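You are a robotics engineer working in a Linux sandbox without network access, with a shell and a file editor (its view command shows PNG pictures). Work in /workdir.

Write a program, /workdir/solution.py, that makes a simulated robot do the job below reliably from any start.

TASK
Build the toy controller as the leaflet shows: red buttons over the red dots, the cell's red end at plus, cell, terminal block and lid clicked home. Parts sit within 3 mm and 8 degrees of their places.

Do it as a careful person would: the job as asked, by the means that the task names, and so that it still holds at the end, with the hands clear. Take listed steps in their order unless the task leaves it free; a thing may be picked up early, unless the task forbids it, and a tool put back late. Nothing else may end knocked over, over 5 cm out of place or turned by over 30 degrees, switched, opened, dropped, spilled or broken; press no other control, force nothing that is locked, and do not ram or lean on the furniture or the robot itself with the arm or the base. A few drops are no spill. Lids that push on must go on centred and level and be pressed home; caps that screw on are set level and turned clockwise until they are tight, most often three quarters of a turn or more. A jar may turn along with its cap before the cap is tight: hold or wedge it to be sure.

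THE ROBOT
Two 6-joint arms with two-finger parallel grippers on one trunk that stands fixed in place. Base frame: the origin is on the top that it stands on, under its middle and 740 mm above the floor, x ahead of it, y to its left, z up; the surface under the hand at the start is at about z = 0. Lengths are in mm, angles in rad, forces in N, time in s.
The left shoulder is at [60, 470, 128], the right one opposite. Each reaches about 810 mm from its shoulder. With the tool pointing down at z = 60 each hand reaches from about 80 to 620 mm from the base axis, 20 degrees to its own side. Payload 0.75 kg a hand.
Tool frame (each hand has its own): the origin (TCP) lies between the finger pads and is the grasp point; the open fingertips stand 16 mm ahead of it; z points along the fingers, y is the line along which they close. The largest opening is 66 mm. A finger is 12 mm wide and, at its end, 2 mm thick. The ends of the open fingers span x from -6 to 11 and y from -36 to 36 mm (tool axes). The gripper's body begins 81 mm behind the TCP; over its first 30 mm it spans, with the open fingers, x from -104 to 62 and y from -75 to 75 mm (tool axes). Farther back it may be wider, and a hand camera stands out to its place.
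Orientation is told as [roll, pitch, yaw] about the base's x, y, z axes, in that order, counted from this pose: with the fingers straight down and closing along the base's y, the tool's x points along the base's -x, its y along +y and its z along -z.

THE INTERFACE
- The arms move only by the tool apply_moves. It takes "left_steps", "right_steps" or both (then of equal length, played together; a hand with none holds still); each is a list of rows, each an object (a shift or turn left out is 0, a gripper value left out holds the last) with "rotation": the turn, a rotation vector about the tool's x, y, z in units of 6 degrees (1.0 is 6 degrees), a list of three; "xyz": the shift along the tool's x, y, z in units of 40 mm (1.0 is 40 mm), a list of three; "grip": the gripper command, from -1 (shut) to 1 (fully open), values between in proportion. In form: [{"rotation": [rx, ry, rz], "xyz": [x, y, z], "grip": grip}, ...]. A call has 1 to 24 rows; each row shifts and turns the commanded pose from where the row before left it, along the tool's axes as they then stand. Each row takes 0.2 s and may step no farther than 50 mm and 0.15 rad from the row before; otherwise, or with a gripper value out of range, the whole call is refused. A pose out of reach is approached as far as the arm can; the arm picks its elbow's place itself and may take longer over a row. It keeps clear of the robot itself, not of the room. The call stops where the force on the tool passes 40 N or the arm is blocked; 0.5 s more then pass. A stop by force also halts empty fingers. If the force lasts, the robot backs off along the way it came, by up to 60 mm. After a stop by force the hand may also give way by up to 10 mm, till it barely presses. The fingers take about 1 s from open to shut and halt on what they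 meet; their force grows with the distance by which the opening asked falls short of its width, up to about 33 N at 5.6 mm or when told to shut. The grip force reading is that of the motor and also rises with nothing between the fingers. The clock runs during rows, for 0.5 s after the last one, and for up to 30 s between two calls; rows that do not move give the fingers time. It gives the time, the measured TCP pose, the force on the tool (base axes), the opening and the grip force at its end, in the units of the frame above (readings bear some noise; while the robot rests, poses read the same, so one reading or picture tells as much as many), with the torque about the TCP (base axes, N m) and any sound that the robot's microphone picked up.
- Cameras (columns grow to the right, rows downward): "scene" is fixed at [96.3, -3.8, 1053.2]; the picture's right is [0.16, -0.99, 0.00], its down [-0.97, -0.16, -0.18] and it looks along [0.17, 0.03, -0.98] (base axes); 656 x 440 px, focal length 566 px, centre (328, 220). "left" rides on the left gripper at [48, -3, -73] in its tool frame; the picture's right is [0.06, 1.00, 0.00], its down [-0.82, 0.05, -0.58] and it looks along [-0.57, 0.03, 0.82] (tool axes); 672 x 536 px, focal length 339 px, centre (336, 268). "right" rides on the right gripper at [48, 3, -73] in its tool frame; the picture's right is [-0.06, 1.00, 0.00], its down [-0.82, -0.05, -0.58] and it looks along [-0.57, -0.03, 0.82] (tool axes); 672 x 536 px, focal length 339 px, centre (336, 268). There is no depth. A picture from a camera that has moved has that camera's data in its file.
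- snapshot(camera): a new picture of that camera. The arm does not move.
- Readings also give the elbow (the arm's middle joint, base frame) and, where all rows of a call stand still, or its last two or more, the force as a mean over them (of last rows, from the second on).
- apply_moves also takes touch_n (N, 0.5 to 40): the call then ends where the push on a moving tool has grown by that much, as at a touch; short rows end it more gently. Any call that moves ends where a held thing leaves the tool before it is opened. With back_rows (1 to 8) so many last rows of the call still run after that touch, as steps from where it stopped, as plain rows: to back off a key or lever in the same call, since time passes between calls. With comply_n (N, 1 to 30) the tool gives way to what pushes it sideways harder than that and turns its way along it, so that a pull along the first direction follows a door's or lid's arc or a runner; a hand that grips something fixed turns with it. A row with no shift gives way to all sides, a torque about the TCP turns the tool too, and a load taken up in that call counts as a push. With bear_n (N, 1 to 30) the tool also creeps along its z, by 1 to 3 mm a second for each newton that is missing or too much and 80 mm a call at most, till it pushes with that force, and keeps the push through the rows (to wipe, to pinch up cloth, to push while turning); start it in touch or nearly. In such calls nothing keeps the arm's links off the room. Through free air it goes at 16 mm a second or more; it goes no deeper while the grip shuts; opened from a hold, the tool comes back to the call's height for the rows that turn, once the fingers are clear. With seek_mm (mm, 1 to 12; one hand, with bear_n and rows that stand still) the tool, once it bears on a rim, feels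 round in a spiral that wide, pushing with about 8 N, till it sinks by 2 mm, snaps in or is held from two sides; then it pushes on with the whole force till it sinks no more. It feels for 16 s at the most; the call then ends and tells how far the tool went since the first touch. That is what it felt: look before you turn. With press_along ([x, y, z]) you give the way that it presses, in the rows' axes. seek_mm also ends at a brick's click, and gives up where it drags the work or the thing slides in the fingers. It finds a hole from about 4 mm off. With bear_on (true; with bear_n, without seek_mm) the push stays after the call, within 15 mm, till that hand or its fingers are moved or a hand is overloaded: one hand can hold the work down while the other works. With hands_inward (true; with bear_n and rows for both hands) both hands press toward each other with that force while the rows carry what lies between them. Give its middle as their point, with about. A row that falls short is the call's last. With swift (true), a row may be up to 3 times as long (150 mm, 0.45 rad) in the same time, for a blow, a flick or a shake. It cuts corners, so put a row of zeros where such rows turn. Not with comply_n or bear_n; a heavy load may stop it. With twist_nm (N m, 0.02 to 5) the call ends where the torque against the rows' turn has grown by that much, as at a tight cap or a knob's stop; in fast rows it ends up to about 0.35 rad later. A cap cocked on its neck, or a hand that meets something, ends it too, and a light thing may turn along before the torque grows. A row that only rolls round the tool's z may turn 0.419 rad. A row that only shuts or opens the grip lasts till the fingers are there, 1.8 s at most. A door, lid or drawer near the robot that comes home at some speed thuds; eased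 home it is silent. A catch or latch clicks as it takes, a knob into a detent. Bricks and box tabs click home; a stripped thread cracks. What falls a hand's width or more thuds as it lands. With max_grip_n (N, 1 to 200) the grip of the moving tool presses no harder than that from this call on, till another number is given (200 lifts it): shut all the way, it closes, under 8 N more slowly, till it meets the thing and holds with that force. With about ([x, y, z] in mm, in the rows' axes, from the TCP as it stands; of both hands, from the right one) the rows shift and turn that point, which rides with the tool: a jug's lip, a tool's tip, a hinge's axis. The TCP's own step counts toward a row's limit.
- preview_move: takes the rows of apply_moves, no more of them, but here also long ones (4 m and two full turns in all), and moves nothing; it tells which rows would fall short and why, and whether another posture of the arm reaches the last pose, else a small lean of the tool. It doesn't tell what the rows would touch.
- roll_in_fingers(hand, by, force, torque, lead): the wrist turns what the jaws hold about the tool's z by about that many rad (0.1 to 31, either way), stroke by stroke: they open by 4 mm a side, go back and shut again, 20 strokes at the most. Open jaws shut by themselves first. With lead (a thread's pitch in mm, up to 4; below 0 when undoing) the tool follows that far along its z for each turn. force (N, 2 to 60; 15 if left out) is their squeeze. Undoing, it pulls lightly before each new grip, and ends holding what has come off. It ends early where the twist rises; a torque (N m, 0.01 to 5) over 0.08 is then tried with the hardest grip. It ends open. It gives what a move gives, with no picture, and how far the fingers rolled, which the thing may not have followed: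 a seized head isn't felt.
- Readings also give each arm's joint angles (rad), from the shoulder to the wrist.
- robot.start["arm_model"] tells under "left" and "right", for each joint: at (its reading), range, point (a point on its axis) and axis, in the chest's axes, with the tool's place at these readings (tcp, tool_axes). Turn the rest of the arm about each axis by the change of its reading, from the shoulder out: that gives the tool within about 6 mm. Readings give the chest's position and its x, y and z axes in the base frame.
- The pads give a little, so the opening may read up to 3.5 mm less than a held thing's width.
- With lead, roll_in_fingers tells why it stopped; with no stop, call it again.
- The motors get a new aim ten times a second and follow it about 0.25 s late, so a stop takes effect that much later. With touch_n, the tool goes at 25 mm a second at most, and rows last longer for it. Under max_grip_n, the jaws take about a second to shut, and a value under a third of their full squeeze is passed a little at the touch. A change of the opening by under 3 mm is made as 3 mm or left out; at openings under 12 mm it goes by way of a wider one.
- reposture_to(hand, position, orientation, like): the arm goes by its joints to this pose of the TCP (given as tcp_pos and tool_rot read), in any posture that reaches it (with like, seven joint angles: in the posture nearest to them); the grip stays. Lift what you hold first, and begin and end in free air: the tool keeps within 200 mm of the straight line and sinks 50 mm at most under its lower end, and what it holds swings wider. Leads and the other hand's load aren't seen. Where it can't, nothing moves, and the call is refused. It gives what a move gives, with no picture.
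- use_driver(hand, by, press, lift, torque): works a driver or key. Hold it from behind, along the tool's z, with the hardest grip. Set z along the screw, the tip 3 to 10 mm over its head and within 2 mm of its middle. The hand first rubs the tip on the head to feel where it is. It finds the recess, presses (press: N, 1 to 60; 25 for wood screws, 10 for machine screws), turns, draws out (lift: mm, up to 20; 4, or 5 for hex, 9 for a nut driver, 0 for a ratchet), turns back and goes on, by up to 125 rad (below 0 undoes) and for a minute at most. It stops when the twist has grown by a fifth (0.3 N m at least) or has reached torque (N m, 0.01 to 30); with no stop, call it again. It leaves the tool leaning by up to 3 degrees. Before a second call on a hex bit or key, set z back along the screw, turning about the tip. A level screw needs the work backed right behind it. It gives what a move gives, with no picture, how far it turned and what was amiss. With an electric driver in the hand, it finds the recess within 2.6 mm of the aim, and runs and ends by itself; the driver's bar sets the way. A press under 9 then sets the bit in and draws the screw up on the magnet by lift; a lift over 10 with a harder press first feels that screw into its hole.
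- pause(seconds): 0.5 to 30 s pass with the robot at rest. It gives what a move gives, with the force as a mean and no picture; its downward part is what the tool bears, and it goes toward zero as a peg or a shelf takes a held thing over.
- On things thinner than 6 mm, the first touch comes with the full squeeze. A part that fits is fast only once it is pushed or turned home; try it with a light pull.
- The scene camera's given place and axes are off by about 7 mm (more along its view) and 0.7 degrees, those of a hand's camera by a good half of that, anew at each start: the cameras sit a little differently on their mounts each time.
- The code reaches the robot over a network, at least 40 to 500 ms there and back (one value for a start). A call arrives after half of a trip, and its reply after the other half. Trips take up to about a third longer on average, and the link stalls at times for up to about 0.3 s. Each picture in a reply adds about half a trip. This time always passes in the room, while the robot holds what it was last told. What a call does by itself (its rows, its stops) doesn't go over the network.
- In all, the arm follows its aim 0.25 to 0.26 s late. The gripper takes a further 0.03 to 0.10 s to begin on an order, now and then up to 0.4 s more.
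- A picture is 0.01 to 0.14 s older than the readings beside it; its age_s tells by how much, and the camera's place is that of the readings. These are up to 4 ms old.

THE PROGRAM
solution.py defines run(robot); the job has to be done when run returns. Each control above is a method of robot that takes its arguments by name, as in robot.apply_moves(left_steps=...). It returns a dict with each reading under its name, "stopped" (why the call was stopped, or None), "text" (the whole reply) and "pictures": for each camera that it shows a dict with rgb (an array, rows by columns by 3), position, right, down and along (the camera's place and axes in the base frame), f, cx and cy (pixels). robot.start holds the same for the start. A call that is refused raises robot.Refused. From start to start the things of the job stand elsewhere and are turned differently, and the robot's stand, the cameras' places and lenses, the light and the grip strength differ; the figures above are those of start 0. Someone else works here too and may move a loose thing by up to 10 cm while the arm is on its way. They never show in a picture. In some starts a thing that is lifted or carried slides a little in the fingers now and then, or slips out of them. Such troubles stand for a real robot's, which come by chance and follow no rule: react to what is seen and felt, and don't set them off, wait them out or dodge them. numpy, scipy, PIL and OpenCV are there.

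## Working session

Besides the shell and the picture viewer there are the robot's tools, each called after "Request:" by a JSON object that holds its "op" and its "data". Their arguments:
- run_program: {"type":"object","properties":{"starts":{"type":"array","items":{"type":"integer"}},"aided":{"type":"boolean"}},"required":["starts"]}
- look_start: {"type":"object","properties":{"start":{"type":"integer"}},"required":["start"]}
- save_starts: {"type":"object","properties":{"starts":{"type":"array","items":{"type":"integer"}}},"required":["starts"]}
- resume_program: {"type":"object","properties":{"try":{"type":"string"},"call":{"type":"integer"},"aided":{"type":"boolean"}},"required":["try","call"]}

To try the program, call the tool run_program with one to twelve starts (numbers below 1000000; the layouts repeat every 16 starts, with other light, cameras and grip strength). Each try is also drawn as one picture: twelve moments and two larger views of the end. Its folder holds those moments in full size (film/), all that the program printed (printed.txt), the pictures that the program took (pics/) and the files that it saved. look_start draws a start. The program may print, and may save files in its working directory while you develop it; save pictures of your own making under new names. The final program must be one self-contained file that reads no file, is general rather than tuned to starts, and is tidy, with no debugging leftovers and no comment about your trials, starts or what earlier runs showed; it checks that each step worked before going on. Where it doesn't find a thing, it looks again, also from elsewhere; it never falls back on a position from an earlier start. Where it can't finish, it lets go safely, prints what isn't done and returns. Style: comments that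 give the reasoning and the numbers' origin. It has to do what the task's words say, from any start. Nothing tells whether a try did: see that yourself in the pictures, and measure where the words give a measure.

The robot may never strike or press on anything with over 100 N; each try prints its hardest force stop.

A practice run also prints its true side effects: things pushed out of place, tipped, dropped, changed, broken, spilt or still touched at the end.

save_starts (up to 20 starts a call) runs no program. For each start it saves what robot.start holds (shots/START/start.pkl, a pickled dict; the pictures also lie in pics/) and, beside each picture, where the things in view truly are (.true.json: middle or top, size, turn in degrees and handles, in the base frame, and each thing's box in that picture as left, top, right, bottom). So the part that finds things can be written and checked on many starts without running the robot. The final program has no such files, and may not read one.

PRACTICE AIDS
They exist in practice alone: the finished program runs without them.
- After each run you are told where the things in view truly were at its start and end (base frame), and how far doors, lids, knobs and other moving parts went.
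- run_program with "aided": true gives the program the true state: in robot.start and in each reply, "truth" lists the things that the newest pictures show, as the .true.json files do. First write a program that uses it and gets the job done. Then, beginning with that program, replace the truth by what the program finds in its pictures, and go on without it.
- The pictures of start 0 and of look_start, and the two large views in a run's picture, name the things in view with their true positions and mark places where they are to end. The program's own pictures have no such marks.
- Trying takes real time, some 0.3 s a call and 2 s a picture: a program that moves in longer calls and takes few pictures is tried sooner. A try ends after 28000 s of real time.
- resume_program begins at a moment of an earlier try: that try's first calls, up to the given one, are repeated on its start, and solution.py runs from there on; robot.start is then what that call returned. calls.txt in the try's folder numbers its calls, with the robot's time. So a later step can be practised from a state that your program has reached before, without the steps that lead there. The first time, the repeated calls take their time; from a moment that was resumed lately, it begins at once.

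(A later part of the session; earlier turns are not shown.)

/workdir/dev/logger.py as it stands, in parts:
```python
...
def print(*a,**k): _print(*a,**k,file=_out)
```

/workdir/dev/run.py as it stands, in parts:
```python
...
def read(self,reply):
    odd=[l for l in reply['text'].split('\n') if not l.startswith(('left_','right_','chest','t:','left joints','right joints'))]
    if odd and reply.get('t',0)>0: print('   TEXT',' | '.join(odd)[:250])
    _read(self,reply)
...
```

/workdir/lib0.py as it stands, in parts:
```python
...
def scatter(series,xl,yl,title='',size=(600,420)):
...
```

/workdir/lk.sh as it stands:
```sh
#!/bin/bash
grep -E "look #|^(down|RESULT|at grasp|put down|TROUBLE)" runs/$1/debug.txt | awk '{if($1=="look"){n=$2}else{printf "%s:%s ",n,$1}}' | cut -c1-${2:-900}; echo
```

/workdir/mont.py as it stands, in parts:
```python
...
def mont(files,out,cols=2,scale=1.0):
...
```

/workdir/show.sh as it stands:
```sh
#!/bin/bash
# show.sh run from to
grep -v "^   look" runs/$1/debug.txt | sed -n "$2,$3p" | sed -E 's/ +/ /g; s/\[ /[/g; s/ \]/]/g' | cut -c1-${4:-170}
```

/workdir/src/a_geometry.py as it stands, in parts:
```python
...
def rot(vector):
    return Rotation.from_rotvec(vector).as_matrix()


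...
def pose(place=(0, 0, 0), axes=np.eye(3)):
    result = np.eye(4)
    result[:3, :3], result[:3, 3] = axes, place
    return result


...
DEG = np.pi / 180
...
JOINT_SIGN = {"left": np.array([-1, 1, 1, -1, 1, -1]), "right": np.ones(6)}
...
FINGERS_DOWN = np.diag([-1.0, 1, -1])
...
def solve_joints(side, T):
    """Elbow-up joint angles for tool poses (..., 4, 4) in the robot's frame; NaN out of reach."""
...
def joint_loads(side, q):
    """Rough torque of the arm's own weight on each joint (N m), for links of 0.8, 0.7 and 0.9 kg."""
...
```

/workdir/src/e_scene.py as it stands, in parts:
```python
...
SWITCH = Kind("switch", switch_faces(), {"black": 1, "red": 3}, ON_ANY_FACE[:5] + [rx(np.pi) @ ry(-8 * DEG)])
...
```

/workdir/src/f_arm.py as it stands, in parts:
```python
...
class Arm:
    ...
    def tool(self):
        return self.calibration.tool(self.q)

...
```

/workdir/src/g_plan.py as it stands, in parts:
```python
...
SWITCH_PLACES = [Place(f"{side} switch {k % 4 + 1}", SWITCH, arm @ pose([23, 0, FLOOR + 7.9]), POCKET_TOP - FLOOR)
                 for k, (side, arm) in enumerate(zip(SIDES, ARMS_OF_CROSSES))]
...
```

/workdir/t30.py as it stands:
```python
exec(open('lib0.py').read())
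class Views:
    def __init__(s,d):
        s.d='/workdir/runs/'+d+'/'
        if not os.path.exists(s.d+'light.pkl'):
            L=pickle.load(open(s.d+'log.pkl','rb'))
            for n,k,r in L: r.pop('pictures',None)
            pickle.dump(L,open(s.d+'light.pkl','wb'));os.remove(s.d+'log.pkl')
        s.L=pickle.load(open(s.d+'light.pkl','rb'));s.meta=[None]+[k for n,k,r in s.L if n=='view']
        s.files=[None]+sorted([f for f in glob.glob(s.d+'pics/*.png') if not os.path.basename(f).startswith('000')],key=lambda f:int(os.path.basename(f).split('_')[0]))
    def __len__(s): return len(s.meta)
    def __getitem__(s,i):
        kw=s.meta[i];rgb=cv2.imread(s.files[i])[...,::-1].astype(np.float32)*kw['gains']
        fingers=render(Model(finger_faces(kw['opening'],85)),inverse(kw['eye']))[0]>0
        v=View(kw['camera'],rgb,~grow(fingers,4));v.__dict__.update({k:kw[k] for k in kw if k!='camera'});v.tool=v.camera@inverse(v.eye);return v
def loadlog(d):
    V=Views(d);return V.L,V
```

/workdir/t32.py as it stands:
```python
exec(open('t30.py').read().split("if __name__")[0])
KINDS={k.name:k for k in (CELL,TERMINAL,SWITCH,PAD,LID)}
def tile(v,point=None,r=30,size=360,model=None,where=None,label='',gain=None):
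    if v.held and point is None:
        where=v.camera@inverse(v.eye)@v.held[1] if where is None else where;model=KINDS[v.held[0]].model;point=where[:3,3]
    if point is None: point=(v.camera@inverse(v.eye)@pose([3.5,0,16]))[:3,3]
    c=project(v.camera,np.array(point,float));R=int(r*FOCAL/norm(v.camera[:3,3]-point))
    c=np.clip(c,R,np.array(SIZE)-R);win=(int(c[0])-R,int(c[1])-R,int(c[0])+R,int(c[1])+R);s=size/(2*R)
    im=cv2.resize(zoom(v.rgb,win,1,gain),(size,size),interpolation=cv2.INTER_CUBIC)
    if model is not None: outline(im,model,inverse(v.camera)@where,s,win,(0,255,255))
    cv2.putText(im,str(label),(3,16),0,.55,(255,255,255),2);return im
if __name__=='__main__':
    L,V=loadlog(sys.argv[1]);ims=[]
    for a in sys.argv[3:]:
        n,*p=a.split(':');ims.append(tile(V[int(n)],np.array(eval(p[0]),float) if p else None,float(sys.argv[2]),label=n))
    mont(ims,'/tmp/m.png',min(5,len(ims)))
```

```bash
cd /workdir; ./show.sh 015_start1 1 200 150 | grep -v "^fixture\|^opening" | head -70
```

```text
found [1, 1, 8, 1, 8]
PLAN switch [-298.04 145. 18.9] [0. -0. 1.] 0.88 left left switch 3 0.7 None 86.7 9.7 0.0
take switch [0.15 0.36 0.22]
at grasp [0.01 -0. 0.22 -0. 0.1 -0.] -0.17 0.87 0.75
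held [-0. 0.19 -0.15 -0. 0. -0.] 1.33 1.35
held [0. 0.05 -1.28 0. -0. 0.] 1.46 1.48
align 0 [-0.47 -0.66 1.52 -0.09 -0.29 -0.04] 0.68
held [0. 0.11 1.01 0. 0. -0.] 1.39 1.46
align 1 [1.51 0.5 0.33 -0. -0.1 -0.16] 1.54
held [-0. 0.12 0.63 0. -0. 0.] 1.5 1.54
align 2 [-0.46 -0.27 -0.97 -0.1 0.36 0.21] 0.53
held [-0. 0.37 1.28 -0. 0. 0.] 1.73 1.81
down False [-0.3 -0.16 0.01 0.01 0.1 0.09] [1.3, -1.3, 2.0] 0
PLAN switch [-182.08 37.2 18.9] [0. -0. 1.] 0.9 left left switch 4 0.75 None 119.2 9.7 0.0
take switch [-0.7 0.39 -0.57]
at grasp [-0.2 0. -0.9 0. 0.2 0.] -0.7 0.87 0.44
held [-0. 0.06 -0.55 0. -0. -0.] 1.09 1.11
held [0. 0.2 -0.72 0. -0. 0.] 1.05 1.12
align 0 [0.53 0.61 0.34 0.03 0.02 0.24] 0.63
held [-0. 0.17 -0.68 0. -0. 0.] 1.09 1.15
align 1 [-0.69 -0.29 -1.32 -0.47 0.39 -0.05] 0.76
held [0. 0.12 -0.83 0. -0. -0.] 1.12 1.16
align 2 [-0.12 -0.08 0.22 0.13 -0.14 -0.12] 0.13
held [0. 0.85 -0.16 0. 0. 0.] 1.08 1.07
down False [0.39 -0.13 -0.29 0.22 -0.24 0.16] [0.3, 0.9, 2.3] 0
PLAN switch [-284.16 -3.97 18.9] [0. -0. 1.] 0.92 left left switch 2 0.81 None 148.9 9.7 0.0
take switch [0.21 -0.4 -0.15]
at grasp [0.24 -0. -0.15 -0. -0.3 -0.] -0.1 0.9 0.68
held [-0. 0.12 -0.32 0. -0. -0.] 0.56 0.6
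held [-0. 0.13 -0.52 0. -0. -0.] 0.57 0.64
align 0 [0.43 0.56 1.71 0.2 -0.11 0.05] 0.59
held [-0. 0.19 -0.54 -0. -0. -0.] 0.57 0.64
align 1 [-0.41 0.76 0.8 -0.2 -0.16 0.29] 0.76
held [-0. 0.14 -0.59 0. -0. -0.] 0.55 0.61
align 2 [-0.55 -0.27 -0.6 0.1 0.1 -0.09] 0.58
held [-0. 0.21 -0.35 0. 0. -0.] 0.54 0.58
down False [-0.12 -0.12 0.07 0.18 0.14 -0.15] [0.4, -0.5, 2.1] 0
PLAN switch [-354.88 25.2 7.91] [-0. -0. 1.] 0.89 left left switch 1 1.09 None 181.5 9.7 0.0
take switch [0.48 0.92 -1.]
at grasp [0.2 0. -1.64 -0. -0.12 0.] -0.18 0.91 0.67
held [-0. 0.26 0.11 -0. 0. 0.] 0.87 0.89
held [-0. 0.28 0.08 0. 0. -0.] 0.81 0.83
align 0 [0.89 1.74 0.44 0.59 -0.24 0.28] 1.89
held [-0. 0.24 0.1 -0. 0. -0.] 0.84 0.87
align 1 [-0.3 -0.57 -0.79 0.24 0.28 0.01] 0.54
held [0. 0.25 -1.21 0. 0. -0.] 0.86 0.84
down False [0.34 0.03 4.66 -0.13 0. -0.04] [0.3, 0.3, 2.2] 0
held [-0. -0.05 1.2 0. -0. -0.] 0.84 0.94
down True [0.71 0.37 5.02 -0.91 0.23 -0.03] [-3.9, 9.0, -0.9] 0
held [-0. 0.09 -0.19 0. -0. -0.] 0.78 0.79
held [-0. 0.02 -0.26 -0. 0. -0.] 0.87 0.87
align 0 [-0.05 0.9 -4.49 0.66 0.26 -0.01] 1.0
held [-0. 0.02 -0.14 -0. 0. -0.] 0.8 0.81
align 1 [0.12 0.38 1.78 -0.06 -0.05 0.16] 0.41
held [0. 0.06 -1.55 0. 0. -0.] 0.81 0.73
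down False [-0.11 -0.16 2.47 -0.66 -0.18 0.14] [2.0, -4.0, 1.1] 0
held [-0. -0.01 1.43 0. -0. -0.] 0.82 0.93
down True [0.59 0.4 3.92 -0.67 -0.11 0.28] [-4.4, 8.6, -1.7] 0
held [-0. -0.01 -0.3 -0. -0. -0.] 0.75 0.74
held [-0. -0.05 -0.17 -0. 0. -0.] 0.85 0.85
align 0 [-1.5 0.37 0.86 -0.19 0.23 -0.] 1.53
held [-0. -0.05 -0.18 -0. 0. -0.] 0.88 0.88
align 1 [0.86 0.12 1.04 -0.25 -0.45 -0.] 0.93
held [-0. -0.02 -0.18 -0. 0. -0.] 0.86 0.86
align 2 [1.22 1.23 -1. 0.86 0.03 0.11] 1.37
held [-0. -0.06 -0.19 -0. 0. -0.] 0.85 0.84
align 3 [0.91 0.27 0.15 0.27 -0.01 0.1] 0.92
held [-0. -0.02 -0.16 0. -0. -0.] 0.82 0.82
align 4 [-0.75 -0.13 -2.07 -0.6 0.4 -0.3] 0.83
held [0. -0.08 -2.35 -0. 0. -0.] 0.89 0.78
```

```bash
cd /workdir && ./show.sh 015_start4 1 2000 150 | grep -v "^fixture\|^opening\|^held\|^align" | head -120
```

```text
found [1, 1, 7, 1, 8]
PLAN lid [16.87 175.97 19.36] [-0. 0. 1.] 1.0 right lid 1.51 None 45.1 21.8 19.9
take lid [0.04 -0.1 0.15]
at grasp [-0.6 -0.82 0.15 0.06 -0.03 0.14] 0.78 0.8 1.65
down False [-0.28 0.38 0.91 -0.03 0.04 -0.25] [-0.3, 0.6, 4.2] 0
push 10 [-1.99 1.51 45.88] 0
 TEXT heard: snap
push 16 [-1.91 1.35 45.12] 1
RESULT lid [-0.12 0.06 -0.79 -0.31 0.04 -0.05] 0.84 True
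PLAN key pad [231.84 85.21 27.] [-0. -0. 1.] 0.93 right left key pad 1 0.95 None 129.6 22 9.95
take key pad [0.05 0.43 0.21]
at grasp [-0.85 0. -0.26 -0. 0.07 0.] 0.19 0.95 0.41
down False [-0.39 0.47 1.68 0.09 0.12 -0.17] [-0.5, 1.0, 2.1] 0
PLAN key pad [255.87 177.27 27.] [-0. 0. 1.] 0.9 right left key pad 4 0.71 None 163.3 13 9.95
take key pad [0.18 -1.25 -0.72]
at grasp [-0.38 -0. -1.47 0. -0.04 -0.] 0.04 0.95 1.51
down False [0.35 0.27 3.1 0.01 0.02 -0.23] [-0.2, 1.0, 1.2] 0
PLAN key pad [253.86 28.2 27.] [0. 0. 1.] 0.95 right left key pad 2 0.95 None 191.4 13 19.9
take key pad [-0.15 0.37 0.57]
at grasp [0.08 -0. -0.09 0. 0.23 -0.] 0.31 0.95 2.01
down False [-0.48 0.48 2.16 -0.06 0.07 -0.53] [0.0, 1.9, 2.4] 0
PLAN key pad [194.73 157.14 27.] [0. -0. 1.] 0.9 right left key pad 3 1.12 None 218.4 22 19.9
take key pad [0.03 -1.21 -0.82]
at grasp [-1.86 -0. -1.03 -0. -0.13 0.] 0.31 0.92 0.64
down False [0.46 0.02 1.88 -0.21 -0.29 -0.] [-1.5, -1.5, 2.3] 0
RESULT left key pad 1 [0.87 -0.07 -1.86 0.06 0.18 0.11] 0.97 False
RESULT left key pad 4 [0.37 0.04 -2.04 -0.26 -0.5 0.01] 0.97 False
RESULT left key pad 2 [0.72 0.28 -1.8 0.88 -0.83 -0.28] 0.98 False
RESULT left key pad 3 [1.46 0.05 -1.87 2.04 0.24 0.07] 0.92 False
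PLAN key pad [-87.61 0.93 45.8] [-0.03 -0. 1.] 0.94 left left key pad 3 1.15 [0.57 0. -0.82] 254.6 13 0.0
PLAN key pad [-57.72 -29.12 45.77] [-0.01 0.01 1.] 0.93 left left key pad 3 1.17 [-0.56 0.08 -0.82] 258.2 13 0.0
PLAN key pad [197.77 126.22 27.] [0. 0. 1.] 0.89 right left key pad 4 1.02 None 250.3 13 9.95
take key pad [0.02 0.25 -0.57]
TROUBLE the fingers don't hold the key pad as they should
PLAN key pad [241.79 -28.75 27.] [-0. -0. 1.] 0.96 right left key pad 4 0.85 None 287.3 13 9.95
take key pad [-0.3 0.5 0.44]
at grasp [-1.46 -0. -0.76 -0. 0.12 -0.] 1.97 0.81 2.74
down False [-2.53 1.86 16.61 0.54 1.41 -0.33] [-0.2, -0.7, 19.4] 0
down True [0.04 5.56 17.69 0.68 1.3 -0.73] [1.2, 3.5, -0.6] 0
down False [-2.25 1.04 16.38 0.22 1.53 -0.22] [-0.2, -0.8, 19.6] 0
down True [-2.16 -0.16 17.17 0.3 1.55 -0.16] [-0.8, -2.1, -0.1] 0
down False [-1.52 0.89 14.96 0.45 1.29 -0.19] [0.2, -0.1, 18.0] 0
down True [-1.32 0.78 17.37 0.22 1.45 -0.06] [1.0, 1.8, 0.0] 0
down False [-4.96 1.4 15.53 0.4 2.12 -0.29] [0.0, 0.8, 21.8] 0
down True [-2.96 5.14 17.85 0.55 2.52 -0.3] [1.5, 8.0, 0.6] 0
TROUBLE the key pad doesn't go into its place
put down [0.47 0.32 -0.32]
PLAN key pad [211.12 90.96 27.] [0. -0. 1.] 0.96 right left key pad 4 1.21 [-0.37 -0.43 -0.82] 398.1 13 9.95
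PLAN key pad [211.12 90.97 27.] [-0. 0. 1.] 0.96 right left key pad 4 1.21 None 401.5 13 9.95
take key pad [0.73 0.26 0.16]
at grasp [-0.76 -0. -0.21 -0. -0.1 -0.] 0.19 0.89 0.41
down False [-2.4 2.5 17. 0.7 1.96 -0.36] [0.9, -0.7, 17.8] 0
down True [2.07 6.16 13.12 1.02 1.41 -0.5] [3.4, 8.3, 0.2] 0
down False [-2.33 2.9 16.74 0.74 1.71 -0.35] [-1.1, -1.5, 18.0] 0
down True [1.65 7.8 13.75 0.92 0.91 -0.62] [1.4, 3.2, -0.7] 0
down False [-5.38 3.01 17.55 0.65 2.01 0.16] [0.0, -1.3, 24.4] 0
down True [-0.47 6.82 11.86 1.02 1.24 -0.09] [4.1, 8.6, 0.7] 0
down False [-3.12 2.89 18.05 0.57 2.11 -0.04] [0.9, 0.0, 26.3] 0
down True [0.25 4.91 18.08 0.89 1.89 0.13] [3.1, 7.6, 1.6] 0
TROUBLE the key pad doesn't go into its place
put down [0.95 1.68 0.48]
PLAN key pad [347.72 126.02 16.] [-0. 0. 1.] 0.91 right left key pad 3 1.44 None 505.5 22 19.9
take key pad [0.43 0.01 -0.73]
at grasp [-0.35 -0. -1.03 -0. -0.08 0.] 0.17 0.87 0.99
down False [-8.64 1.85 16.69 0.81 2.99 0.] [-0.3, 4.6, 24.5] 0
down True [-7.91 -5.39 9. 0.72 2.59 0.99] [3.9, 10.1, 2.0] 0
down False [-7.89 0.67 10.93 0.4 2.5 0.12] [1.3, 8.4, 22.3] 0
down True [-7.72 -1.74 11.47 0.5 3.4 0.03] [3.0, 10.7, 3.7] 0
down False [-6.96 0.63 16.61 0.63 2.47 -0.19] [1.4, 7.1, 21.5] 0
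down True [-5.69 -1.94 13.63 0.94 2.22 0.66] [3.8, 11.1, 2.0] 0
down False [-7.84 1.18 7.63 0.55 2.31 -0.19] [-1.1, -0.8, 31.7] 0
down True [-7.14 -6.43 8.65 0.68 2.85 0.34] [5.4, 11.2, 2.0] 0
TROUBLE the key pad doesn't go into its place
put down [1.54 -0.8 -2.02]
PLAN key pad [347.85 -6.83 16.] [0. -0. 1.] 0.92 right left key pad 4 1.3 None 634.4 13 9.95
take key pad [0.94 -0.88 -0.25]
at grasp [-0.21 -0. -0.7 -0. -0.02 -0.] 0.43 0.88 0.71
down False [-5.46 1.4 18.31 0.67 2.26 0.43] [0.0, 2.5, 26.2] 0
down True [-2.62 -0.9 19.24 0.93 2.36 0.13] [3.2, 9.6, 3.0] 0
down False [-4.22 1.1 17.9 0.74 2.57 -0.11] [0.1, -1.0, 22.0] 0
down True [-1.57 -1.72 18.76 1.16 2.85 0.02] [3.2, 11.3, 2.7] 0
down False [-7.28 1.84 19.8 0.59 2.63 -0.01] [1.6, 4.3, 26.2] 0
down True [-1.63 0.95 24.16 1.09 2.57 0.18] [4.2, 11.8, 1.2] 0
down False [-4.23 -0.62 11.44 0.46 1.21 0.15] [2.0, 10.1, 29.1] 0
down True [-1.24 -1.98 12.24 0.87 1.7 -0.04] [3.1, 11.0, 3.3] 0
TROUBLE the key pad doesn't go into its place
put down [2.28 -2.15 -2.56]
PLAN key pad [-27.2 0.55 45.77] [-0. 0. 1.] 0.95 left left key pad 3 1.52 None 272.8 22 0.0
PLAN key pad [161.49 19.15 26.99] [-0. 0. 1.] 0.95 right left key pad 3 1.89 None 756.9 22 19.9
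take key pad [0.88 -0.9 0.14]
at grasp [0.07 -0. -0.82 0. -0.02 -0.] 0.62 0.93 0.6
down False [-7.09 1.53 19.79 0.78 3.04 0.15] [-1.8, 2.7, 23.0] 0
down True [-6.21 -1.04 20.77 0.82 3.57 0.15] [4.8, 10.9, 2.1] 0
down False [-7.75 1.66 16.92 0.63 3. -0.35] [0.9, 5.6, 21.7] 0
down True [-6.58 -0.09 18.16 0.57 3.23 -0.35] [4.6, 9.6, 2.9] 0
down False [-7.81 1.35 16.76 0.62 2.66 -0.4] [-0.2, 5.3, 21.5] 0
down True [-7.23 -1.36 18.13 0.54 3.11 -0.49] [3.5, 8.0, 2.6] 0
down False [-5.46 0.52 16.28 0.51 2.43 0.02] [-0.4, 3.3, 21.1] 0
down True [-0.95 -1.89 17.15 0.57 2.6 -0.01] [4.7, 11.1, 2.5] 0
TROUBLE the key pad doesn't go into its place
END
```

```bash
cd /workdir && export OMP_NUM_THREADS=1 OPENBLAS_NUM_THREADS=1; ./show.sh 015_start1 1 200 150 | grep -v "^fixture\|^opening" | tail -n +71; ./lk.sh 015_start1; grep -h "^fixture" runs/015_start1/debug.txt | tr '\n' ' ' | sed -E 's/fixture//g; s/ +/ /g' | cut -c1-900
```

```text
down False [0.19 -0.37 1.54 -0.04 0.25 -0.03] [1.0, -2.6, 1.4] 0
RESULT left switch 3 [-0.35 0.17 -0.05 2.02 -0.35 0.67] 0.82 False
RESULT left switch 4 [-0.33 0.14 -0.03 0.98 0.09 -0.22] 0.8 False
RESULT left switch 2 [-0.16 -0.39 0.22 -1.43 -0.29 0.39] 0.77 False
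RESULT left switch 1 [-0.75 0.32 0.59 3.91 4.07 1.03] 0.78 False
END
#22:at #27:down #29:at #34:down #36:at #41:down #43:at #47:down #48:down #52:down #53:down #60:down #62:RESULT #62:RESULT #62:RESULT #62:RESULT 

 [-0.05 0.19] 0.37 [0.01 0.36] 0.31 [-0.04 0.1 ] 0.28 [0. 0.3] 0.25 [0.16 0.09] 0.23 [0.09 0.02] 0.28 [ 0.07 -0. ] 0.26 [ 0.09 -0.01] 0.24 [ 0.1 -0.04] 0.22 [0.32 0.07] 0.21 [ 0.38 -0.07] 0.25 [ 0.25 -0.06] 0.23 [ 0.29 -0.07] 0.21 [ 0.31 -0.06] 0.2 [-0.2 -0.36] 0.19 [0.18 0.3 ] 0.18 [-0.18 0.3 ] 0.17 [-0.17 0.33] 0.17 [0.66 0.25] 0.17 [0.53 0.3 ] 0.16 [0.46 0.13] 0.16 [0.17 0.19] 0.15 [0.16 0.17] 0.15 [0.47 0.23] 0.15 [-0.18 0.34] 0.14 [-0.13 0.42] 0.14 [-0.14 0.35] 0.14 [-0.37 0.51] 0.14 [-0.1 0.28] 0.13 [-0.36 0.4 ] 0.13 [-0.05 0.41] 0.13 [0.08 0.14] 0.13 [ 0.14 -0.28] 0.2 [ 0.16 -0.38] 0.2 [ 0.09 -0.37] 0.2 [ 0.13 -0.34] 0.2 
```

```bash
cd /workdir && for r in 3 8 0; do echo "== $r"; ./show.sh 015_start$r 1 2000 130 | grep -v "^fixture\|^opening\|^held\|^take"; grep -h "^held" runs/015_start$r/debug.txt | awk '{gsub(/[\[\]]/," ");printf "%s/%s ",$3,$4}'; echo; done
```

```text
== 3
found [1, 1, 8, 1, 8]
PLAN switch [-168.29 -131.59 7.9] [-0. 0. 1.] 0.81 right right switch 2 1.49 None 36.7 9.7 0.0
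at grasp [1.22 -0. -0.27 -0. 0.13 -0.] -0.17 0.89 0.48
align 0 [-0.19 1.32 -1.14 -0.04 -0.14 -0.34] 1.34
align 1 [-0.23 -0.71 0.57 -0.15 0.45 0.26] 0.75
align 2 [-1.18 -1.37 0.08 -0.14 0.01 0.16] 1.4
align 3 [0.76 0.26 -0.07 0.02 0.05 -0.13] 0.78
down False [0.12 0.6 0. 0.02 0.05 -0.04] [-0.2, 0.0, 4.9] 0
PLAN switch [-294.47 203.17 18.9] [0. 0. 1.] 0.82 left right switch 3 2.23 None 75.0 9.7 19.9
at grasp [0.3 0. -0.49 0. 0.38 0.] -0.2 0.4 0.38
align 0 [-0.07 0.33 1.12 0.79 0.4 0.26] 0.51
align 1 [-1.37 0.77 -1.06 -0.4 0.05 0.24] 1.4
align 2 [-0.51 -0.22 -2.68 -0.35 0.07 -0.01] 0.52
down False [0.25 0.13 1.21 -0.3 -0.21 0.09] [1.0, -2.6, 2.6] 0
PLAN switch [-198.21 42.28 18.9] [-0. -0. 1.] 0.78 right right switch 4 2.53 None 119.0 9.7 19.9
at grasp [-0.74 0. -2.65 0. 0.01 0.] 0.4 0.9 0.29
align 0 [-0.92 0.23 -1.39 -0.02 0.18 0.3] 1.02
align 1 [0.52 -0.49 -0.95 0.03 -0.19 -0.43] 0.65
align 2 [-0.02 -0.14 -0.69 0.2 -0.1 0.2] 0.13
down False [-0.17 0.19 2.11 0.02 -0.05 -0.23] [-1.4, 0.9, 8.8] 0
down True [-0.28 0.4 2.3 -0.28 -0.18 -0.18] [-0.8, -1.8, -0.5] 0
PLAN switch [-237.33 107.19 18.9] [-0. 0. 1.] 0.81 left None 2.88 None 149.4 9.7 0.0
at grasp [-0.15 0. -1.1 0. -0.25 0.] -0.48 0.91 0.43
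put down [0.75 0.38 1.13]
PLAN switch [-69.71 -110.36 7.87] [-0. 0. 1.] 0.9 right right switch 1 1.13 [0.16 -0.55 -0.82] 187.3 9.7 0.0
PLAN switch [-69.73 -110.51 8.02] [-0. 0. 1.] 0.82 right right switch 1 1.14 None 187.3 9.7 0.0
at grasp [0.19 0. -0.97 -0. -0.07 0.] -0.1 0.94 0.32
align 0 [-0.17 0.84 -0.45 0.17 -0.16 0.07] 0.88
align 1 [0.37 0.41 -1.2 -0.23 0.07 0.03] 0.38
down False [0.63 0.36 0.64 -0.16 0.12 -0.08] [0.3, 0.5, 3.1] 0
RESULT right switch 2 [0.07 0.19 -0.01 0.13 1.41 0.27] 0.79 False
RESULT right switch 3 [-0.41 -0.79 -0.2 -2.48 0.91 -0.82] 0.81 False
RESULT right switch 4 [0. 0.13 0.12 0.2 -0.42 -0.16] 0.75 False
RESULT right switch 1 [-0.39 0.43 0.18 4.25 3.48 1.53] 0.83 False
END
0.22/-0.09 0.18/0.09 0.26/-0.2 0.28/-0.23 0.33/-0.15 0.13/0.03 0.06/-0.2 0.07/0.07 0.09/-0.01 0.14/-0.07 0.4/0.05 0.08/0.47 -0.12/0.29 -0.07/0.33 -0.13/0.14 -0.26/0.07 -0.29/0.12 -0.14/-1.19 0.09/-0.07 0.02/-0.11 -0.06/-0.03 -0.06/-0.01 
== 8
found [1, 1, 8, 1, 8]
PLAN lid [42.95 147.06 18.98] [0.01 -0. 1.] 1.0 right lid 1.0 None 37.7 21.8 0.0
at grasp [0.38 -0.13 0.03 0.01 0.43 0.27] -0.07 0.86 1.2
align 0 [-1.03 0.03 -0.17 -0.24 0.12 -0.02] 1.06
align 1 [-0.02 -0.48 -0.2 -0.03 -0.28 0.1] 0.66
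align 2 [0.34 0.45 -0.19 0.39 -0.36 0.14] 0.75
align 3 [0.58 -0.57 -0.52 -0.17 0.04 -0.06] 0.7
down False [-0.06 0.63 1.43 -0.04 0.35 -0.25] [0.4, 0.5, 3.7] 0
push 10 [0.29 0.07 43.03] 0
 TEXT heard: snap
push 16 [0.36 0.03 41.49] 1
RESULT lid [0.03 -0.08 -0.54 0.1 0.16 0.21] 0.87 True
PLAN key pad [184.73 152.24 27.] [-0. -0. 1.] 0.88 right right key pad 2 0.39 None 133.9 13 0.0
at grasp [-0.61 -0. -0.53 -0. -0.18 -0.] 0.94 0.89 2.7
align 0 [-0.18 0.54 0.44 -0.07 -0.14 -0.08] 0.53
align 1 [0.7 1.12 0.42 -0. -0.06 -0.16] 1.14
align 2 [0.23 0.2 -0.63 0.02 0.02 -0.01] 0.23
down False [-0.33 0.49 1.89 -0.01 0.03 0.13] [0.4, 1.1, 1.6] 0
PLAN key pad [261.61 143.12 27.] [0. -0. 1.] 0.94 right right key pad 1 0.4 None 165.4 13 0.0
at grasp [-0.41 0. -0.58 0. 0.12 0.] 0.15 0.98 2.11
align 0 [-1.08 -0.1 -0.39 0.13 -0.13 -0.09] 1.06
align 1 [0.67 0.88 -0.28 0.14 -0.07 0.07] 0.92
align 2 [1.07 0.09 -1.16 -0.12 -0.15 -0.08] 1.12
align 3 [-0.05 -0.18 0.05 -0.02 0.15 -0.24] 0.19
down False [-0.35 0.32 2.18 -0.04 0.15 -0.14] [0.7, 0.0, 2.7] 0
PLAN key pad [182.89 100.4 27.] [0. -0. 1.] 0.92 right right key pad 4 0.41 None 193.6 13 0.0
at grasp [0.14 0. -1.94 0. -0.03 0.] -0.27 0.99 0.64
align 0 [-1.22 -0.21 -0.3 -0.3 0.13 0.16] 1.26
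align 1 [0.44 -0.13 0.06 0.11 0.19 -0.09] 0.39
down False [0.54 0.5 2.04 0.09 0.23 -0.18] [-0.7, 0.8, 2.3] 0
PLAN key pad [194.58 196.07 27.] [0. -0. 1.] 0.9 right right key pad 3 0.42 None 216.2 22 0.0
at grasp [0.15 -0. -0.51 0. -0.12 -0.] 0.02 0.95 0.63
align 0 [-0.9 -0.56 0.33 -0.02 0. 0.01] 0.9
align 1 [-0.01 -0.41 -0.28 -0.04 0.14 0.09] 0.43
down False [-0.58 0.28 2.79 0.03 0.25 0.05] [-0.5, 1.8, 2.2] 0
RESULT right key pad 2 [0.22 0.02 -1.83 1.95 -0.49 0.07] 0.96 False
RESULT right key pad 1 [0.5 0.09 -1.73 -0.01 -1.17 -0.07] 0.97 False
RESULT right key pad 4 [0.28 -0.13 -1.83 -1.15 -0.83 0.38] 0.96 False
RESULT right key pad 3 [-0.16 0.21 -1.84 0.65 1.12 -0.05] 0.95 False
END
-0.14/0.48 0.01/-0.07 -0.04/0.08 -0.06/0.12 0.03/-0.06 -0./-0.09 -0.19/1.54 0.11/-0.03 0.16/-0.1 0.24/-0.04 0.23/0.09 0.3/-0.59 0.33/0.16 -0.01/-0.54 0.07/-0.28 0.27/0.26 0.23/-0.04 0.11/-0.52 0.15/-0.31 0.11/-0.5 0.11/-0.47 0.1/3.1 -0.05/0.03 -0.06/-0. 0.02/0.09 
== 0
found [1, 1, 8, 1, 8]
PLAN cell [-196.04 64.37 18.05] [0. 0. 1.] 0.98 left cell 1.99 None 73.9 14.1 0.0
at grasp [-0.13 0. 0.6 0. -0.08 0.] -0.34 0.95 2.14
align 0 [-0.1 -1.54 0.52 0. -0.04 -0.12] 1.59
align 1 [0.66 0.42 0.47 0. -0.14 -0.09] 0.68
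align 2 [1.59 0.59 0.44 0. -0.07 -0.14] 1.6
align 3 [-0.49 0.93 -0.24 -0. 0.15 0.19] 1.01
align 4 [-0.36 -0.18 0.77 -0. 0.02 0.17] 0.36
down False [-0.77 -0.57 5.16 0. -0.01 0.14] [0.9, 1.1, 4.8] 0
 TEXT heard: snap
down True [-1.26 -0.56 2.16 -0. 0.67 0.29] [-2.4, 5.3, -1.0] 1
RESULT cell [-0.28 -0.14 0.46 0.01 -3.94 0.13] 0.92 True
PLAN terminal block [-156.93 -17.95 16.6] [-0. 1. -0.] 0.93 left None 4.35 [-0.18 0.68 -0.71] 124.3 21.8 49.74
PLAN terminal block [-157.12 -17.78 16.4] [-0. 1. -0.] 0.89 left None 4.39 None 132.5 21.8 49.74
PLAN terminal block [-157.1 -17.86 16.35] [0. -1. 0.] 0.81 left None 4.8 None 143.9 21.8 39.79
PLAN terminal block [-157.17 -17.94 16.39] [0. -1. 0.] 0.81 left None 5.76 None 153.2 21.8 39.79
at grasp [-0.06 0. -1.91 0. 0.12 -0.] 0.07 0.91 0.84
put down [1.07 -0.01 0.25]
PLAN terminal block [-164.08 89.52 18.41] [0. -0. 1.] 0.85 left terminal block 0.71 [0. 0.71 -0.71] 185.7 10.8 0.0
PLAN terminal block [-164.09 89.52 18.36] [-0. 0. 1.] 0.81 left terminal block 0.71 None 190.3 10.8 0.0
at grasp [-0.23 0. -0.02 0. -0. 0.] 0.11 0.89 1.36
align 0 [0.15 -1.04 1.91 -0.91 0.26 0.72] 1.29
align 1 [-1.49 2.26 -2.46 0.63 0.03 -0.42] 2.42
align 2 [0.29 -2.63 -1.15 0.35 -0.37 -0.29] 2.64
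align 3 [0.21 0.44 2.72 0.29 -0.32 0.06] 0.49
down False [0.33 -0. 1.1 0.42 -0.39 -0.02] [2.3, -3.9, 7.2] 0
push 10 [0.14 23.64 23.97] 0
 TEXT heard: snap
push 16 [-0.51 23.77 23.58] 1
RESULT terminal block [0.11 0.62 0.11 4.87 -0.32 -0.82] 0.79 True
END
-0.1/-0.3 0.18/-0.07 -0.05/-0.3 -0.08/-0.11 -0.1/-0.05 0.12/0. -0.01/-0.27 0.43/0.45 0.12/0.1 0.21/0.25 0.2/0.26 0.15/0.2 0.16/0.27 0.23/0.33 0.2/0.29 
```

```bash
cd /workdir && export OMP_NUM_THREADS=1 OPENBLAS_NUM_THREADS=1; python3 - <<'E'
exec(open('t32.py').read().split("if __name__")[0])
L,V=loadlog('015_start1');ims=[]
for n in (43,46,47,48,52,53,60): ims.append(tile(V[n],None,26,label=n,size=400))
for n in (61,62):
    ims.append(tile(V[n],np.array([-58,0,25.]),48,400,SWITCH.model,SWITCH_PLACES[0].seat,n))
mont(ims,'/tmp/m.png',3)
s=0
for nm,k,r in L:
    if nm=='snapshot':
        s+=1
        if s in(46,47,48,52,53,60,61,62): print(s,[(t['centre'],t['yaw'],t['tilt']) for t in r['truth'] if 'switch' in t['name'] and abs(t['centre'][0]-282)<5 and -60<t['centre'][1]<-40],V[s].tool[:3,3])
E
```

```text
Traceback (most recent call last):
  File "<stdin>", line 1, in <module>
  File "<string>", line 1
    exec(open('t30.py').read().split("
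                                     ^
SyntaxError: unterminated string literal (detected at line 1)
```

View /tmp/m.png

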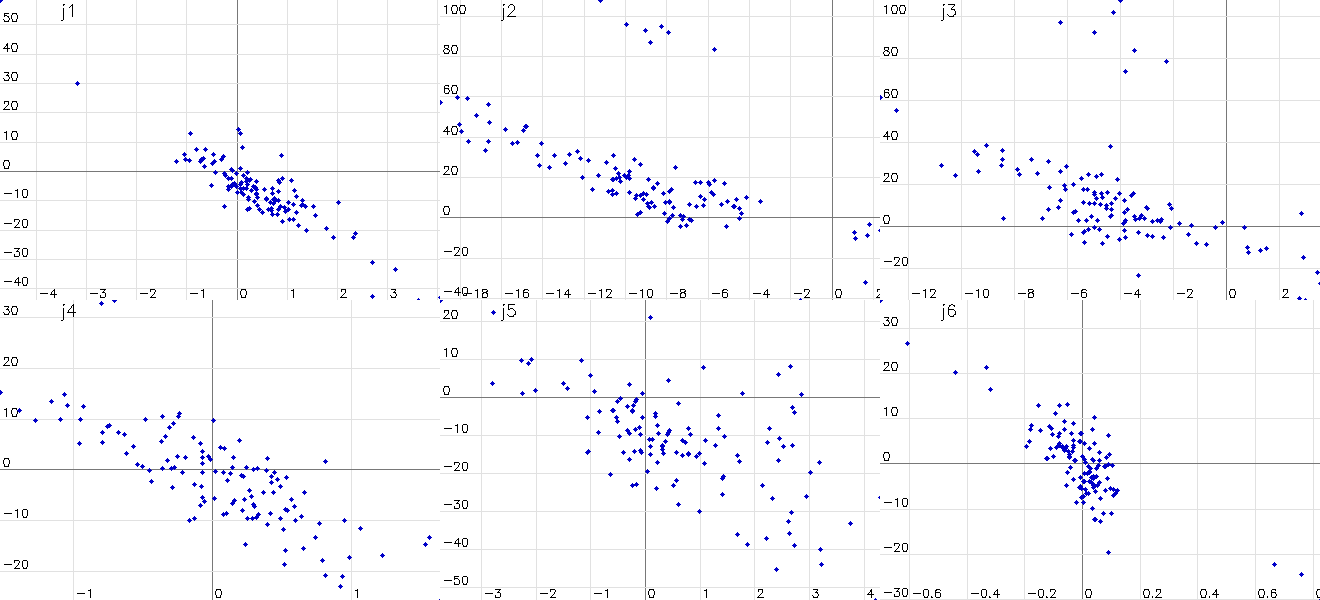

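```bash
cd /workdir && export OMP_NUM_THREADS=1 OPENBLAS_NUM_THREADS=1; python3 - <<'E'
s=open('t32.py').read()
body=s.split('\n',1)[1].split("if __name__")[0]
open('tl.py','w').write("exec(open('/workdir/t30.py').read())\n"+body)
E
python3 - <<'E'
exec(open('tl.py').read())
L,V=loadlog('015_start1');ims=[]
for n in (43,46,47,48,52,53,60): ims.append(tile(V[n],None,26,label=n,size=400))
for n in (61,62):
    ims.append(tile(V[n],np.array([-58,0,25.]),48,400,SWITCH.model,SWITCH_PLACES[0].seat,n))
mont(ims,'/tmp/m.png',3)
s=0
for nm,k,r in L:
    if nm=='snapshot':
        s+=1
        if s in(46,47,48,52,53,60,61,62): print(s,[(t['centre'],t['yaw'],t['tilt']) for t in r['truth'] if 'switch' in t['name'] and abs(t['centre'][0]-282)<5 and -60<t['centre'][1]<-40],V[s].tool[:3,3])
E
```

```text
46 [([282.0, -49.0, 32.0], -90.0, 0)] [-31.66  -0.29  45.25]
47 [([282.0, -50.0, 25.0], -90.0, 0)] [-30.26   0.09  41.01]
48 [([283.0, -51.0, 28.0], -90.0, 0)] [-29.97   0.75  42.56]
52 [([282.0, -50.0, 25.0], -90.0, 1)] [-30.96   0.    38.49]
53 [([283.0, -50.0, 28.0], -90.0, 1)] [-30.88   0.71  41.36]
60 [([282.0, -50.0, 23.0], -90.0, 0)] [-30.95  -0.37  36.61]
61 [([282.0, -50.0, 23.0], -90.0, 0)] [-68.63  -0.29  96.92]
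62 [([282.0, -50.0, 23.0], -90.0, 0)] [-102.94    7.84   81.73]
```

View /tmp/m.png

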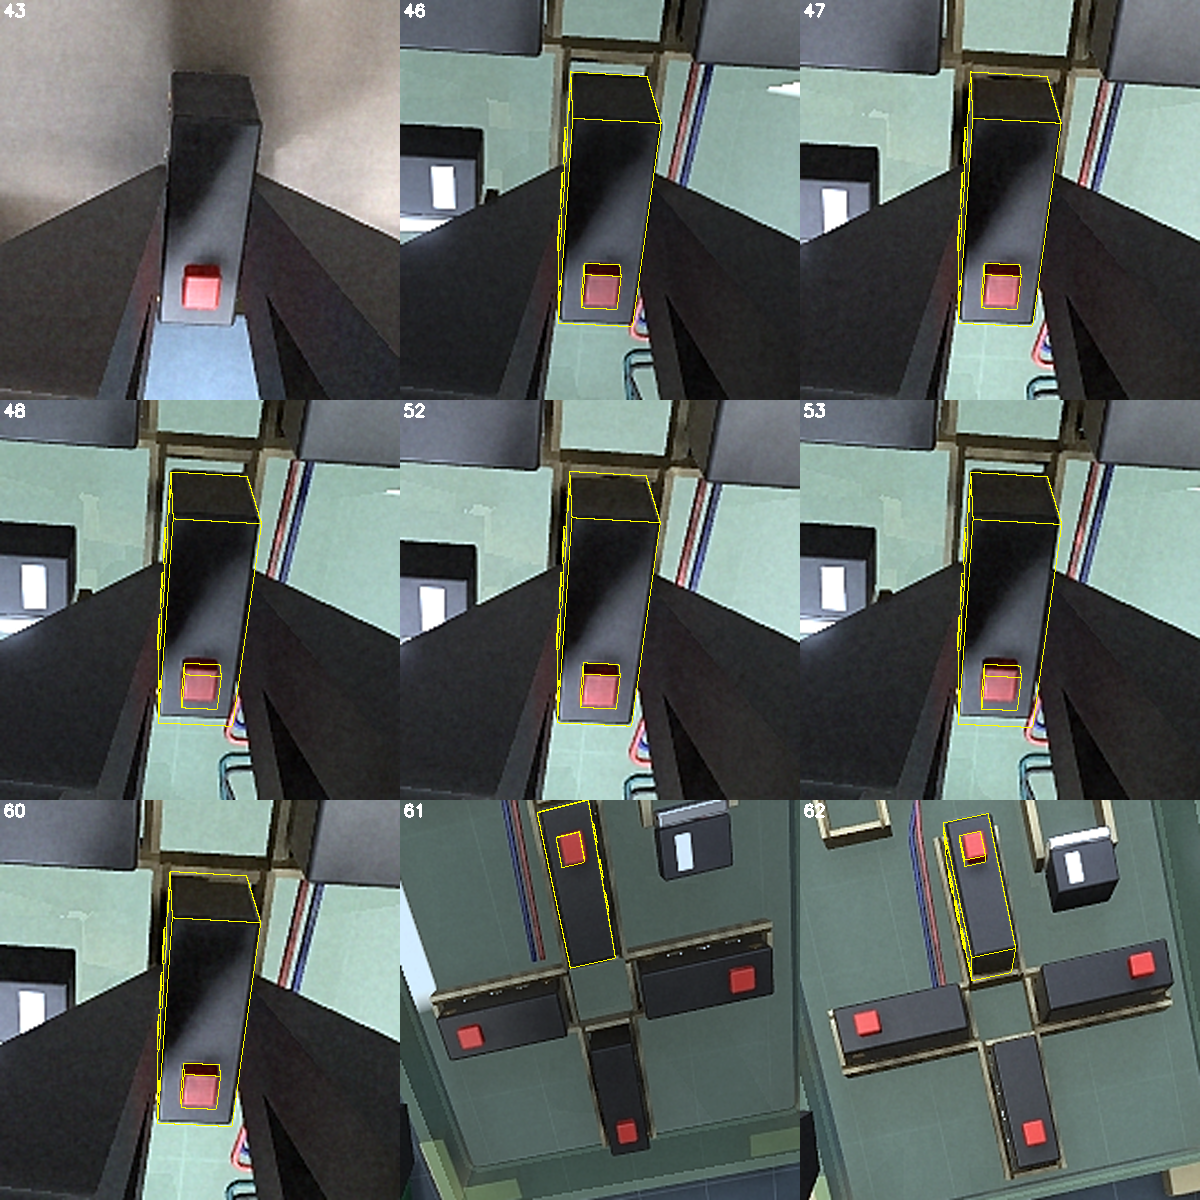

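```bash
cd /workdir && export OMP_NUM_THREADS=1 OPENBLAS_NUM_THREADS=1; grep -E "look #(4[4-9]|5[0-9]|60) " runs/015_start1/debug.txt; for r in 1 3 8 0; do echo $r $(grep -c NOGRID runs/015_start$r/debug.txt) $(grep -c " grid" runs/015_start$r/debug.txt); done; python3 - <<'E'
exec(open('tl.py').read())
L,V=loadlog('015_start1');s=0
for nm,k,r in L:
    if nm=='snapshot': s+=1
    if nm=='apply_moves' and s in(45,46,47,51,52):
        rows=k['left_steps'];print(s,len(rows),r['left_tcp_pos'],np.delete(r['left_joint angles'],2)*JOINT_SIGN['left']*1000,r['left_ft_force'])
        if s==47: print(np.cumsum([x['xyz'] for x in rows],0).T*40)
E
```

```text
   look #44 left grid [0.34 0.99 0.23] call 109 cpu 52
   look #45 left grid [-0.02 -0.95 -1.42] call 111 cpu 52
   look #46 left grid [ 0.09 -1.33 -1.43] call 113 cpu 53
   look #47 left NOGRID [ 0.58 -0.03  0.81] call 115 cpu 53
   look #48 left grid [0.06 1.23 0.72] call 118 cpu 53
   look #49 left grid [ 0.31 -0.27 -0.06] call 120 cpu 54
   look #50 left grid [-0.01 -1.15 -1.46] call 122 cpu 54
   look #51 left grid [-0.17 -1.05 -1.65] call 124 cpu 55
   look #52 left grid [-0.19  0.48 -0.94] call 126 cpu 55
   look #53 left grid [-0.   -0.39 -0.32] call 129 cpu 56
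   look #54 left grid [ 0.03  0.14 -0.02] call 131 cpu 56
   look #55 left grid [-0.18 -0.23 -0.29] call 133 cpu 57
   look #56 left grid [-0.82  0.87 -0.47] call 135 cpu 57
   look #57 left grid [ 0.28 -1.18 -0.92] call 137 cpu 58
   look #58 left grid [-0.27 -0.94 -1.35] call 139 cpu 58
   look #59 left grid [-0.06  0.28  0.01] call 141 cpu 59
   look #60 left grid [-0.59 -0.39 -1.71] call 143 cpu 59
1 2 60
3 2 54
8 0 59
0 1 49
45 6 [281.9, -56.3, 47.6] [-1182.   901.   738.    30.  1504.   410.] [0.0, -0.4, 2.4]
46 5 [281.4, -56.8, 40.7] [-1183.   906.   750.    31.  1487.   408.] [0.3, 0.3, 2.2]
47 20 [281.3, -57.3, 38.5] [-1183.   915.   744.    30.  1489.   405.] [3.9, -11.5, 3.3]
[[ -0.16   1.2   -7.17  -1.46   7.72   9.19   5.69   2.22  -6.02  -7.51  -3.97  -0.43   8.75  10.22   6.72   3.25  -4.99  -6.48   4.02   4.02]
 [  0.54  -0.22  -2.12  10.68  12.73  12.03   1.28  -6.57  -9.22  -8.56   2.3   10.25  12.3   11.6    0.86  -7.    -9.65  -8.99   3.48   3.48]
 [  1.4    6.7  -13.19 -12.95   5.99   7.27   7.81   7.6  -11.59 -12.89 -13.65 -13.45   5.49   6.77   7.32   7.1  -12.08 -13.38  -8.74  -8.74]]
47 1 [281.9, -57.9, 43.0] [-1183.   915.   728.    31.  1503.   403.] [-3.9, 9.0, -0.9]
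[[-3.81]
 [-1.12]
 [-1.69]]
51 6 [281.4, -56.9, 40.0] [-1182.   902.   759.    23.  1478.   410.] [2.0, -4.0, 1.1]
52 20 [282.0, -56.6, 38.4] [-1178.   906.   759.    19.  1477.   412.] [3.7, -11.3, 2.8]
52 1 [282.5, -57.1, 42.6] [-1178.   906.   745.    19.  1491.   412.] [-4.4, 8.6, -1.7]
```

```bash
cd /workdir && export OMP_NUM_THREADS=1 OPENBLAS_NUM_THREADS=1; cat >> tl.py <<'E'
def replay(L,side):
    """yields (snapshot count, name, kwargs, reply, aims of the rows, reading)"""
    s=0;T=None
    for nm,k,r in L:
        if nm=='snapshot': s+=1
        if nm=='reposture_to' and k['hand']==side:
            T=pose(k['position'],Rotation.from_euler('xyz',k['orientation']).as_matrix()@FINGERS_DOWN);aims=[solve_joints(side,T)]
        elif nm=='apply_moves' and side+'_steps' in k and T is not None:
            aims=[]
            for x in k[side+'_steps']:
                T=T@pose(np.array(x.get('xyz',[0,0,0.]))*40,rot(np.array(x.get('rotation',[0,0,0.]))*6*DEG));aims.append(solve_joints(side,T))
        else: continue
        yield s,nm,k,r,np.array(aims),np.delete(r[side+'_joint angles'],2)*JOINT_SIGN[side]
E
python3 - <<'E'
exec(open('tl.py').read())
np.set_printoptions(precision=0)
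L,V=loadlog('015_start1')
for s,nm,k,r,aims,q in replay(L,'left'):
    if 43<=s<=53:
        print(s,len(aims),'q',q*1000,'q-aim',(q-aims[-1])*1000,'true',V[s+1].q*1000-q*1000,r['left_ft_force'])
        if s==47 and len(aims)>5: print((aims-q).T*1000)
print(joint_loads('left',q))
E
```

```text
43 3 q [-710.   65. 2129.   40.  946.  864.] q-aim [-1. 26. 10.  4.  4. -5.] true [ -477.   837. -1460.   -19.   626.  -450.] [-0.8, -0.2, -2.9]
43 15 q [-1190.   895.   682.    30.  1562.   410.] q-aim [ -2.  23. -11.   2.  10.   4.] true [  3.   7. -13.  -9.  10.   4.] [-1.2, 3.9, 0.1]
44 6 q [-1180.   899.   738.    31.  1497.   407.] q-aim [  7.  19. -12.  -3.  10.   6.] true [ -4.  -6.  15.  10. -15.  -4.] [1.2, -0.4, 2.0]
45 6 q [-1182.   901.   738.    30.  1504.   410.] q-aim [  4.  20. -12.   3.  10.   3.] true [ -4.  -5.  15.   9. -13.  -5.] [0.0, -0.4, 2.4]
46 5 q [-1183.   906.   750.    31.  1487.   408.] q-aim [  3.  21. -19.   4.  17.   1.] true [-1. -2.  0.  0. -4. -1.] [0.3, 0.3, 2.2]
47 20 q [-1183.   915.   744.    30.  1489.   405.] q-aim [ -3.  38. -16.  -2.   8.   4.] true [  4.   3. -25. -10.  21.   5.] [3.9, -11.5, 3.3]
[[ -4.  -4. -10.  10.  19.  19.   3. -10. -20. -20.  -3.  10.  19.  19.   3. -10. -20. -20.   3.   3.]
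 [-21. -13. -39. -39. -14. -13. -12. -12. -37. -38. -39. -39. -14. -13. -12. -12. -37. -38. -38. -38.]
 [ 12.  16.  -0.  -0.  15.  17.  19.  19.   4.   1.  -0.  -0.  15.  17.  19.  19.   4.   1.  16.  16.]
 [  2.   2.  -7.   5.   9.   9.  -1.  -7. -11. -11.  -1.   5.   9.   9.  -1.  -7. -11. -11.   2.   2.]
 [-11. -11. -17. -17. -11.  -6.  -2.  -2.  -8. -13. -17. -17. -11.  -6.  -2.  -2.  -8. -13.  -8.  -8.]
 [ -4.  -4.  -5.  -5.   8.   8.   8.   8.  -4.  -4.  -4.  -4.   8.   8.   8.   8.  -4.  -4.  -4.  -4.]]
47 1 q [-1183.   915.   728.    31.  1503.   403.] q-aim [ -0.  30. -12.   3.  18.  -1.] true [  4.   3.  -9. -11.   7.   7.] [-3.9, 9.0, -0.9]
48 3 q [-1183.   915.   648.    26.  1569.   405.] q-aim [ -4.  43. -21.   8.  19.  -4.] true [-1. -1.  1.  1. -2. -2.] [-2.7, 6.5, -1.1]
49 6 q [-1183.   906.   742.    37.  1494.   410.] q-aim [ 4. 26. -8.  9.  6.  7.] true [ -4.  -7.  16.   9. -15.  -5.] [2.5, -5.3, 1.2]
50 6 q [-1180.   902.   726.    23.  1513.   412.] q-aim [  5.  26. -17.   6.  15.   5.] true [ -3.  -7.  18.   9. -16.  -4.] [0.2, 0.0, 2.2]
51 6 q [-1182.   902.   759.    23.  1478.   410.] q-aim [  3.  20. -10.   6.  12.   3.] true [ 2. -0.  4. -1. -5.  1.] [2.0, -4.0, 1.1]
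52 20 q [-1178.   906.   759.    19.  1477.   412.] q-aim [ -2.  32. -14.  -3.   7.   7.] true [-1. -2. -9.  3.  9. -2.] [3.7, -11.3, 2.8]
52 1 q [-1178.   906.   745.    19.  1491.   412.] q-aim [ -1.  30. -10.   3.  18.   1.] true [-1. -2.  5.  3. -5. -2.] [-4.4, 8.6, -1.7]
53 3 q [-1178.   906.   702.    21.  1534.   412.] q-aim [ 1. 50. -1.  2. 10.  3.] true [ 1. -2.  2. -1. -3. -0.] [0.5, -0.8, -4.0]
[ 0.  3.  4.  0. -0. -0.]
```

```bash
cd /workdir && export OMP_NUM_THREADS=1 OPENBLAS_NUM_THREADS=1; cat > t40.py <<'E'
exec(open('tl.py').read())
np.set_printoptions(precision=0)
ims=[]
for d,side in (('015_start1','left'),('015_start4','right'),('015_start0','left')):
    L,V=loadlog(d);rows=[];prev=None
    for s,nm,k,r,aims,q in replay(L,side):
        if prev is not None and len(aims)>=5 and abs(r[side+'_ft_force'][2])<6 and len(aims)!=20:
            h=np.sign(aims[-1]-aims[-2])*(abs(q-prev)>0.008);rows.append((r['t'],q,q-aims[-1],h,joint_loads(side,q)))
        prev=q
    t,q,e,h,ld=(np.array(c) for c in zip(*rows))
    for j in (1,2,4):
        ims.append(scatter([(q[h[:,j]==sg,2],e[h[:,j]==sg,j]*1000,c,'.') for sg,c in((1,(0,0,255)),(-1,(255,0,0)),(0,(150,150,150)))],(0.4,2.8),(-35,50),'%s j%d q-aim vs q3'%(d,j+1),(440,300)))
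mont(ims,'/tmp/m.png',3)
E
python3 t40.py
```

```text
(no output)
```

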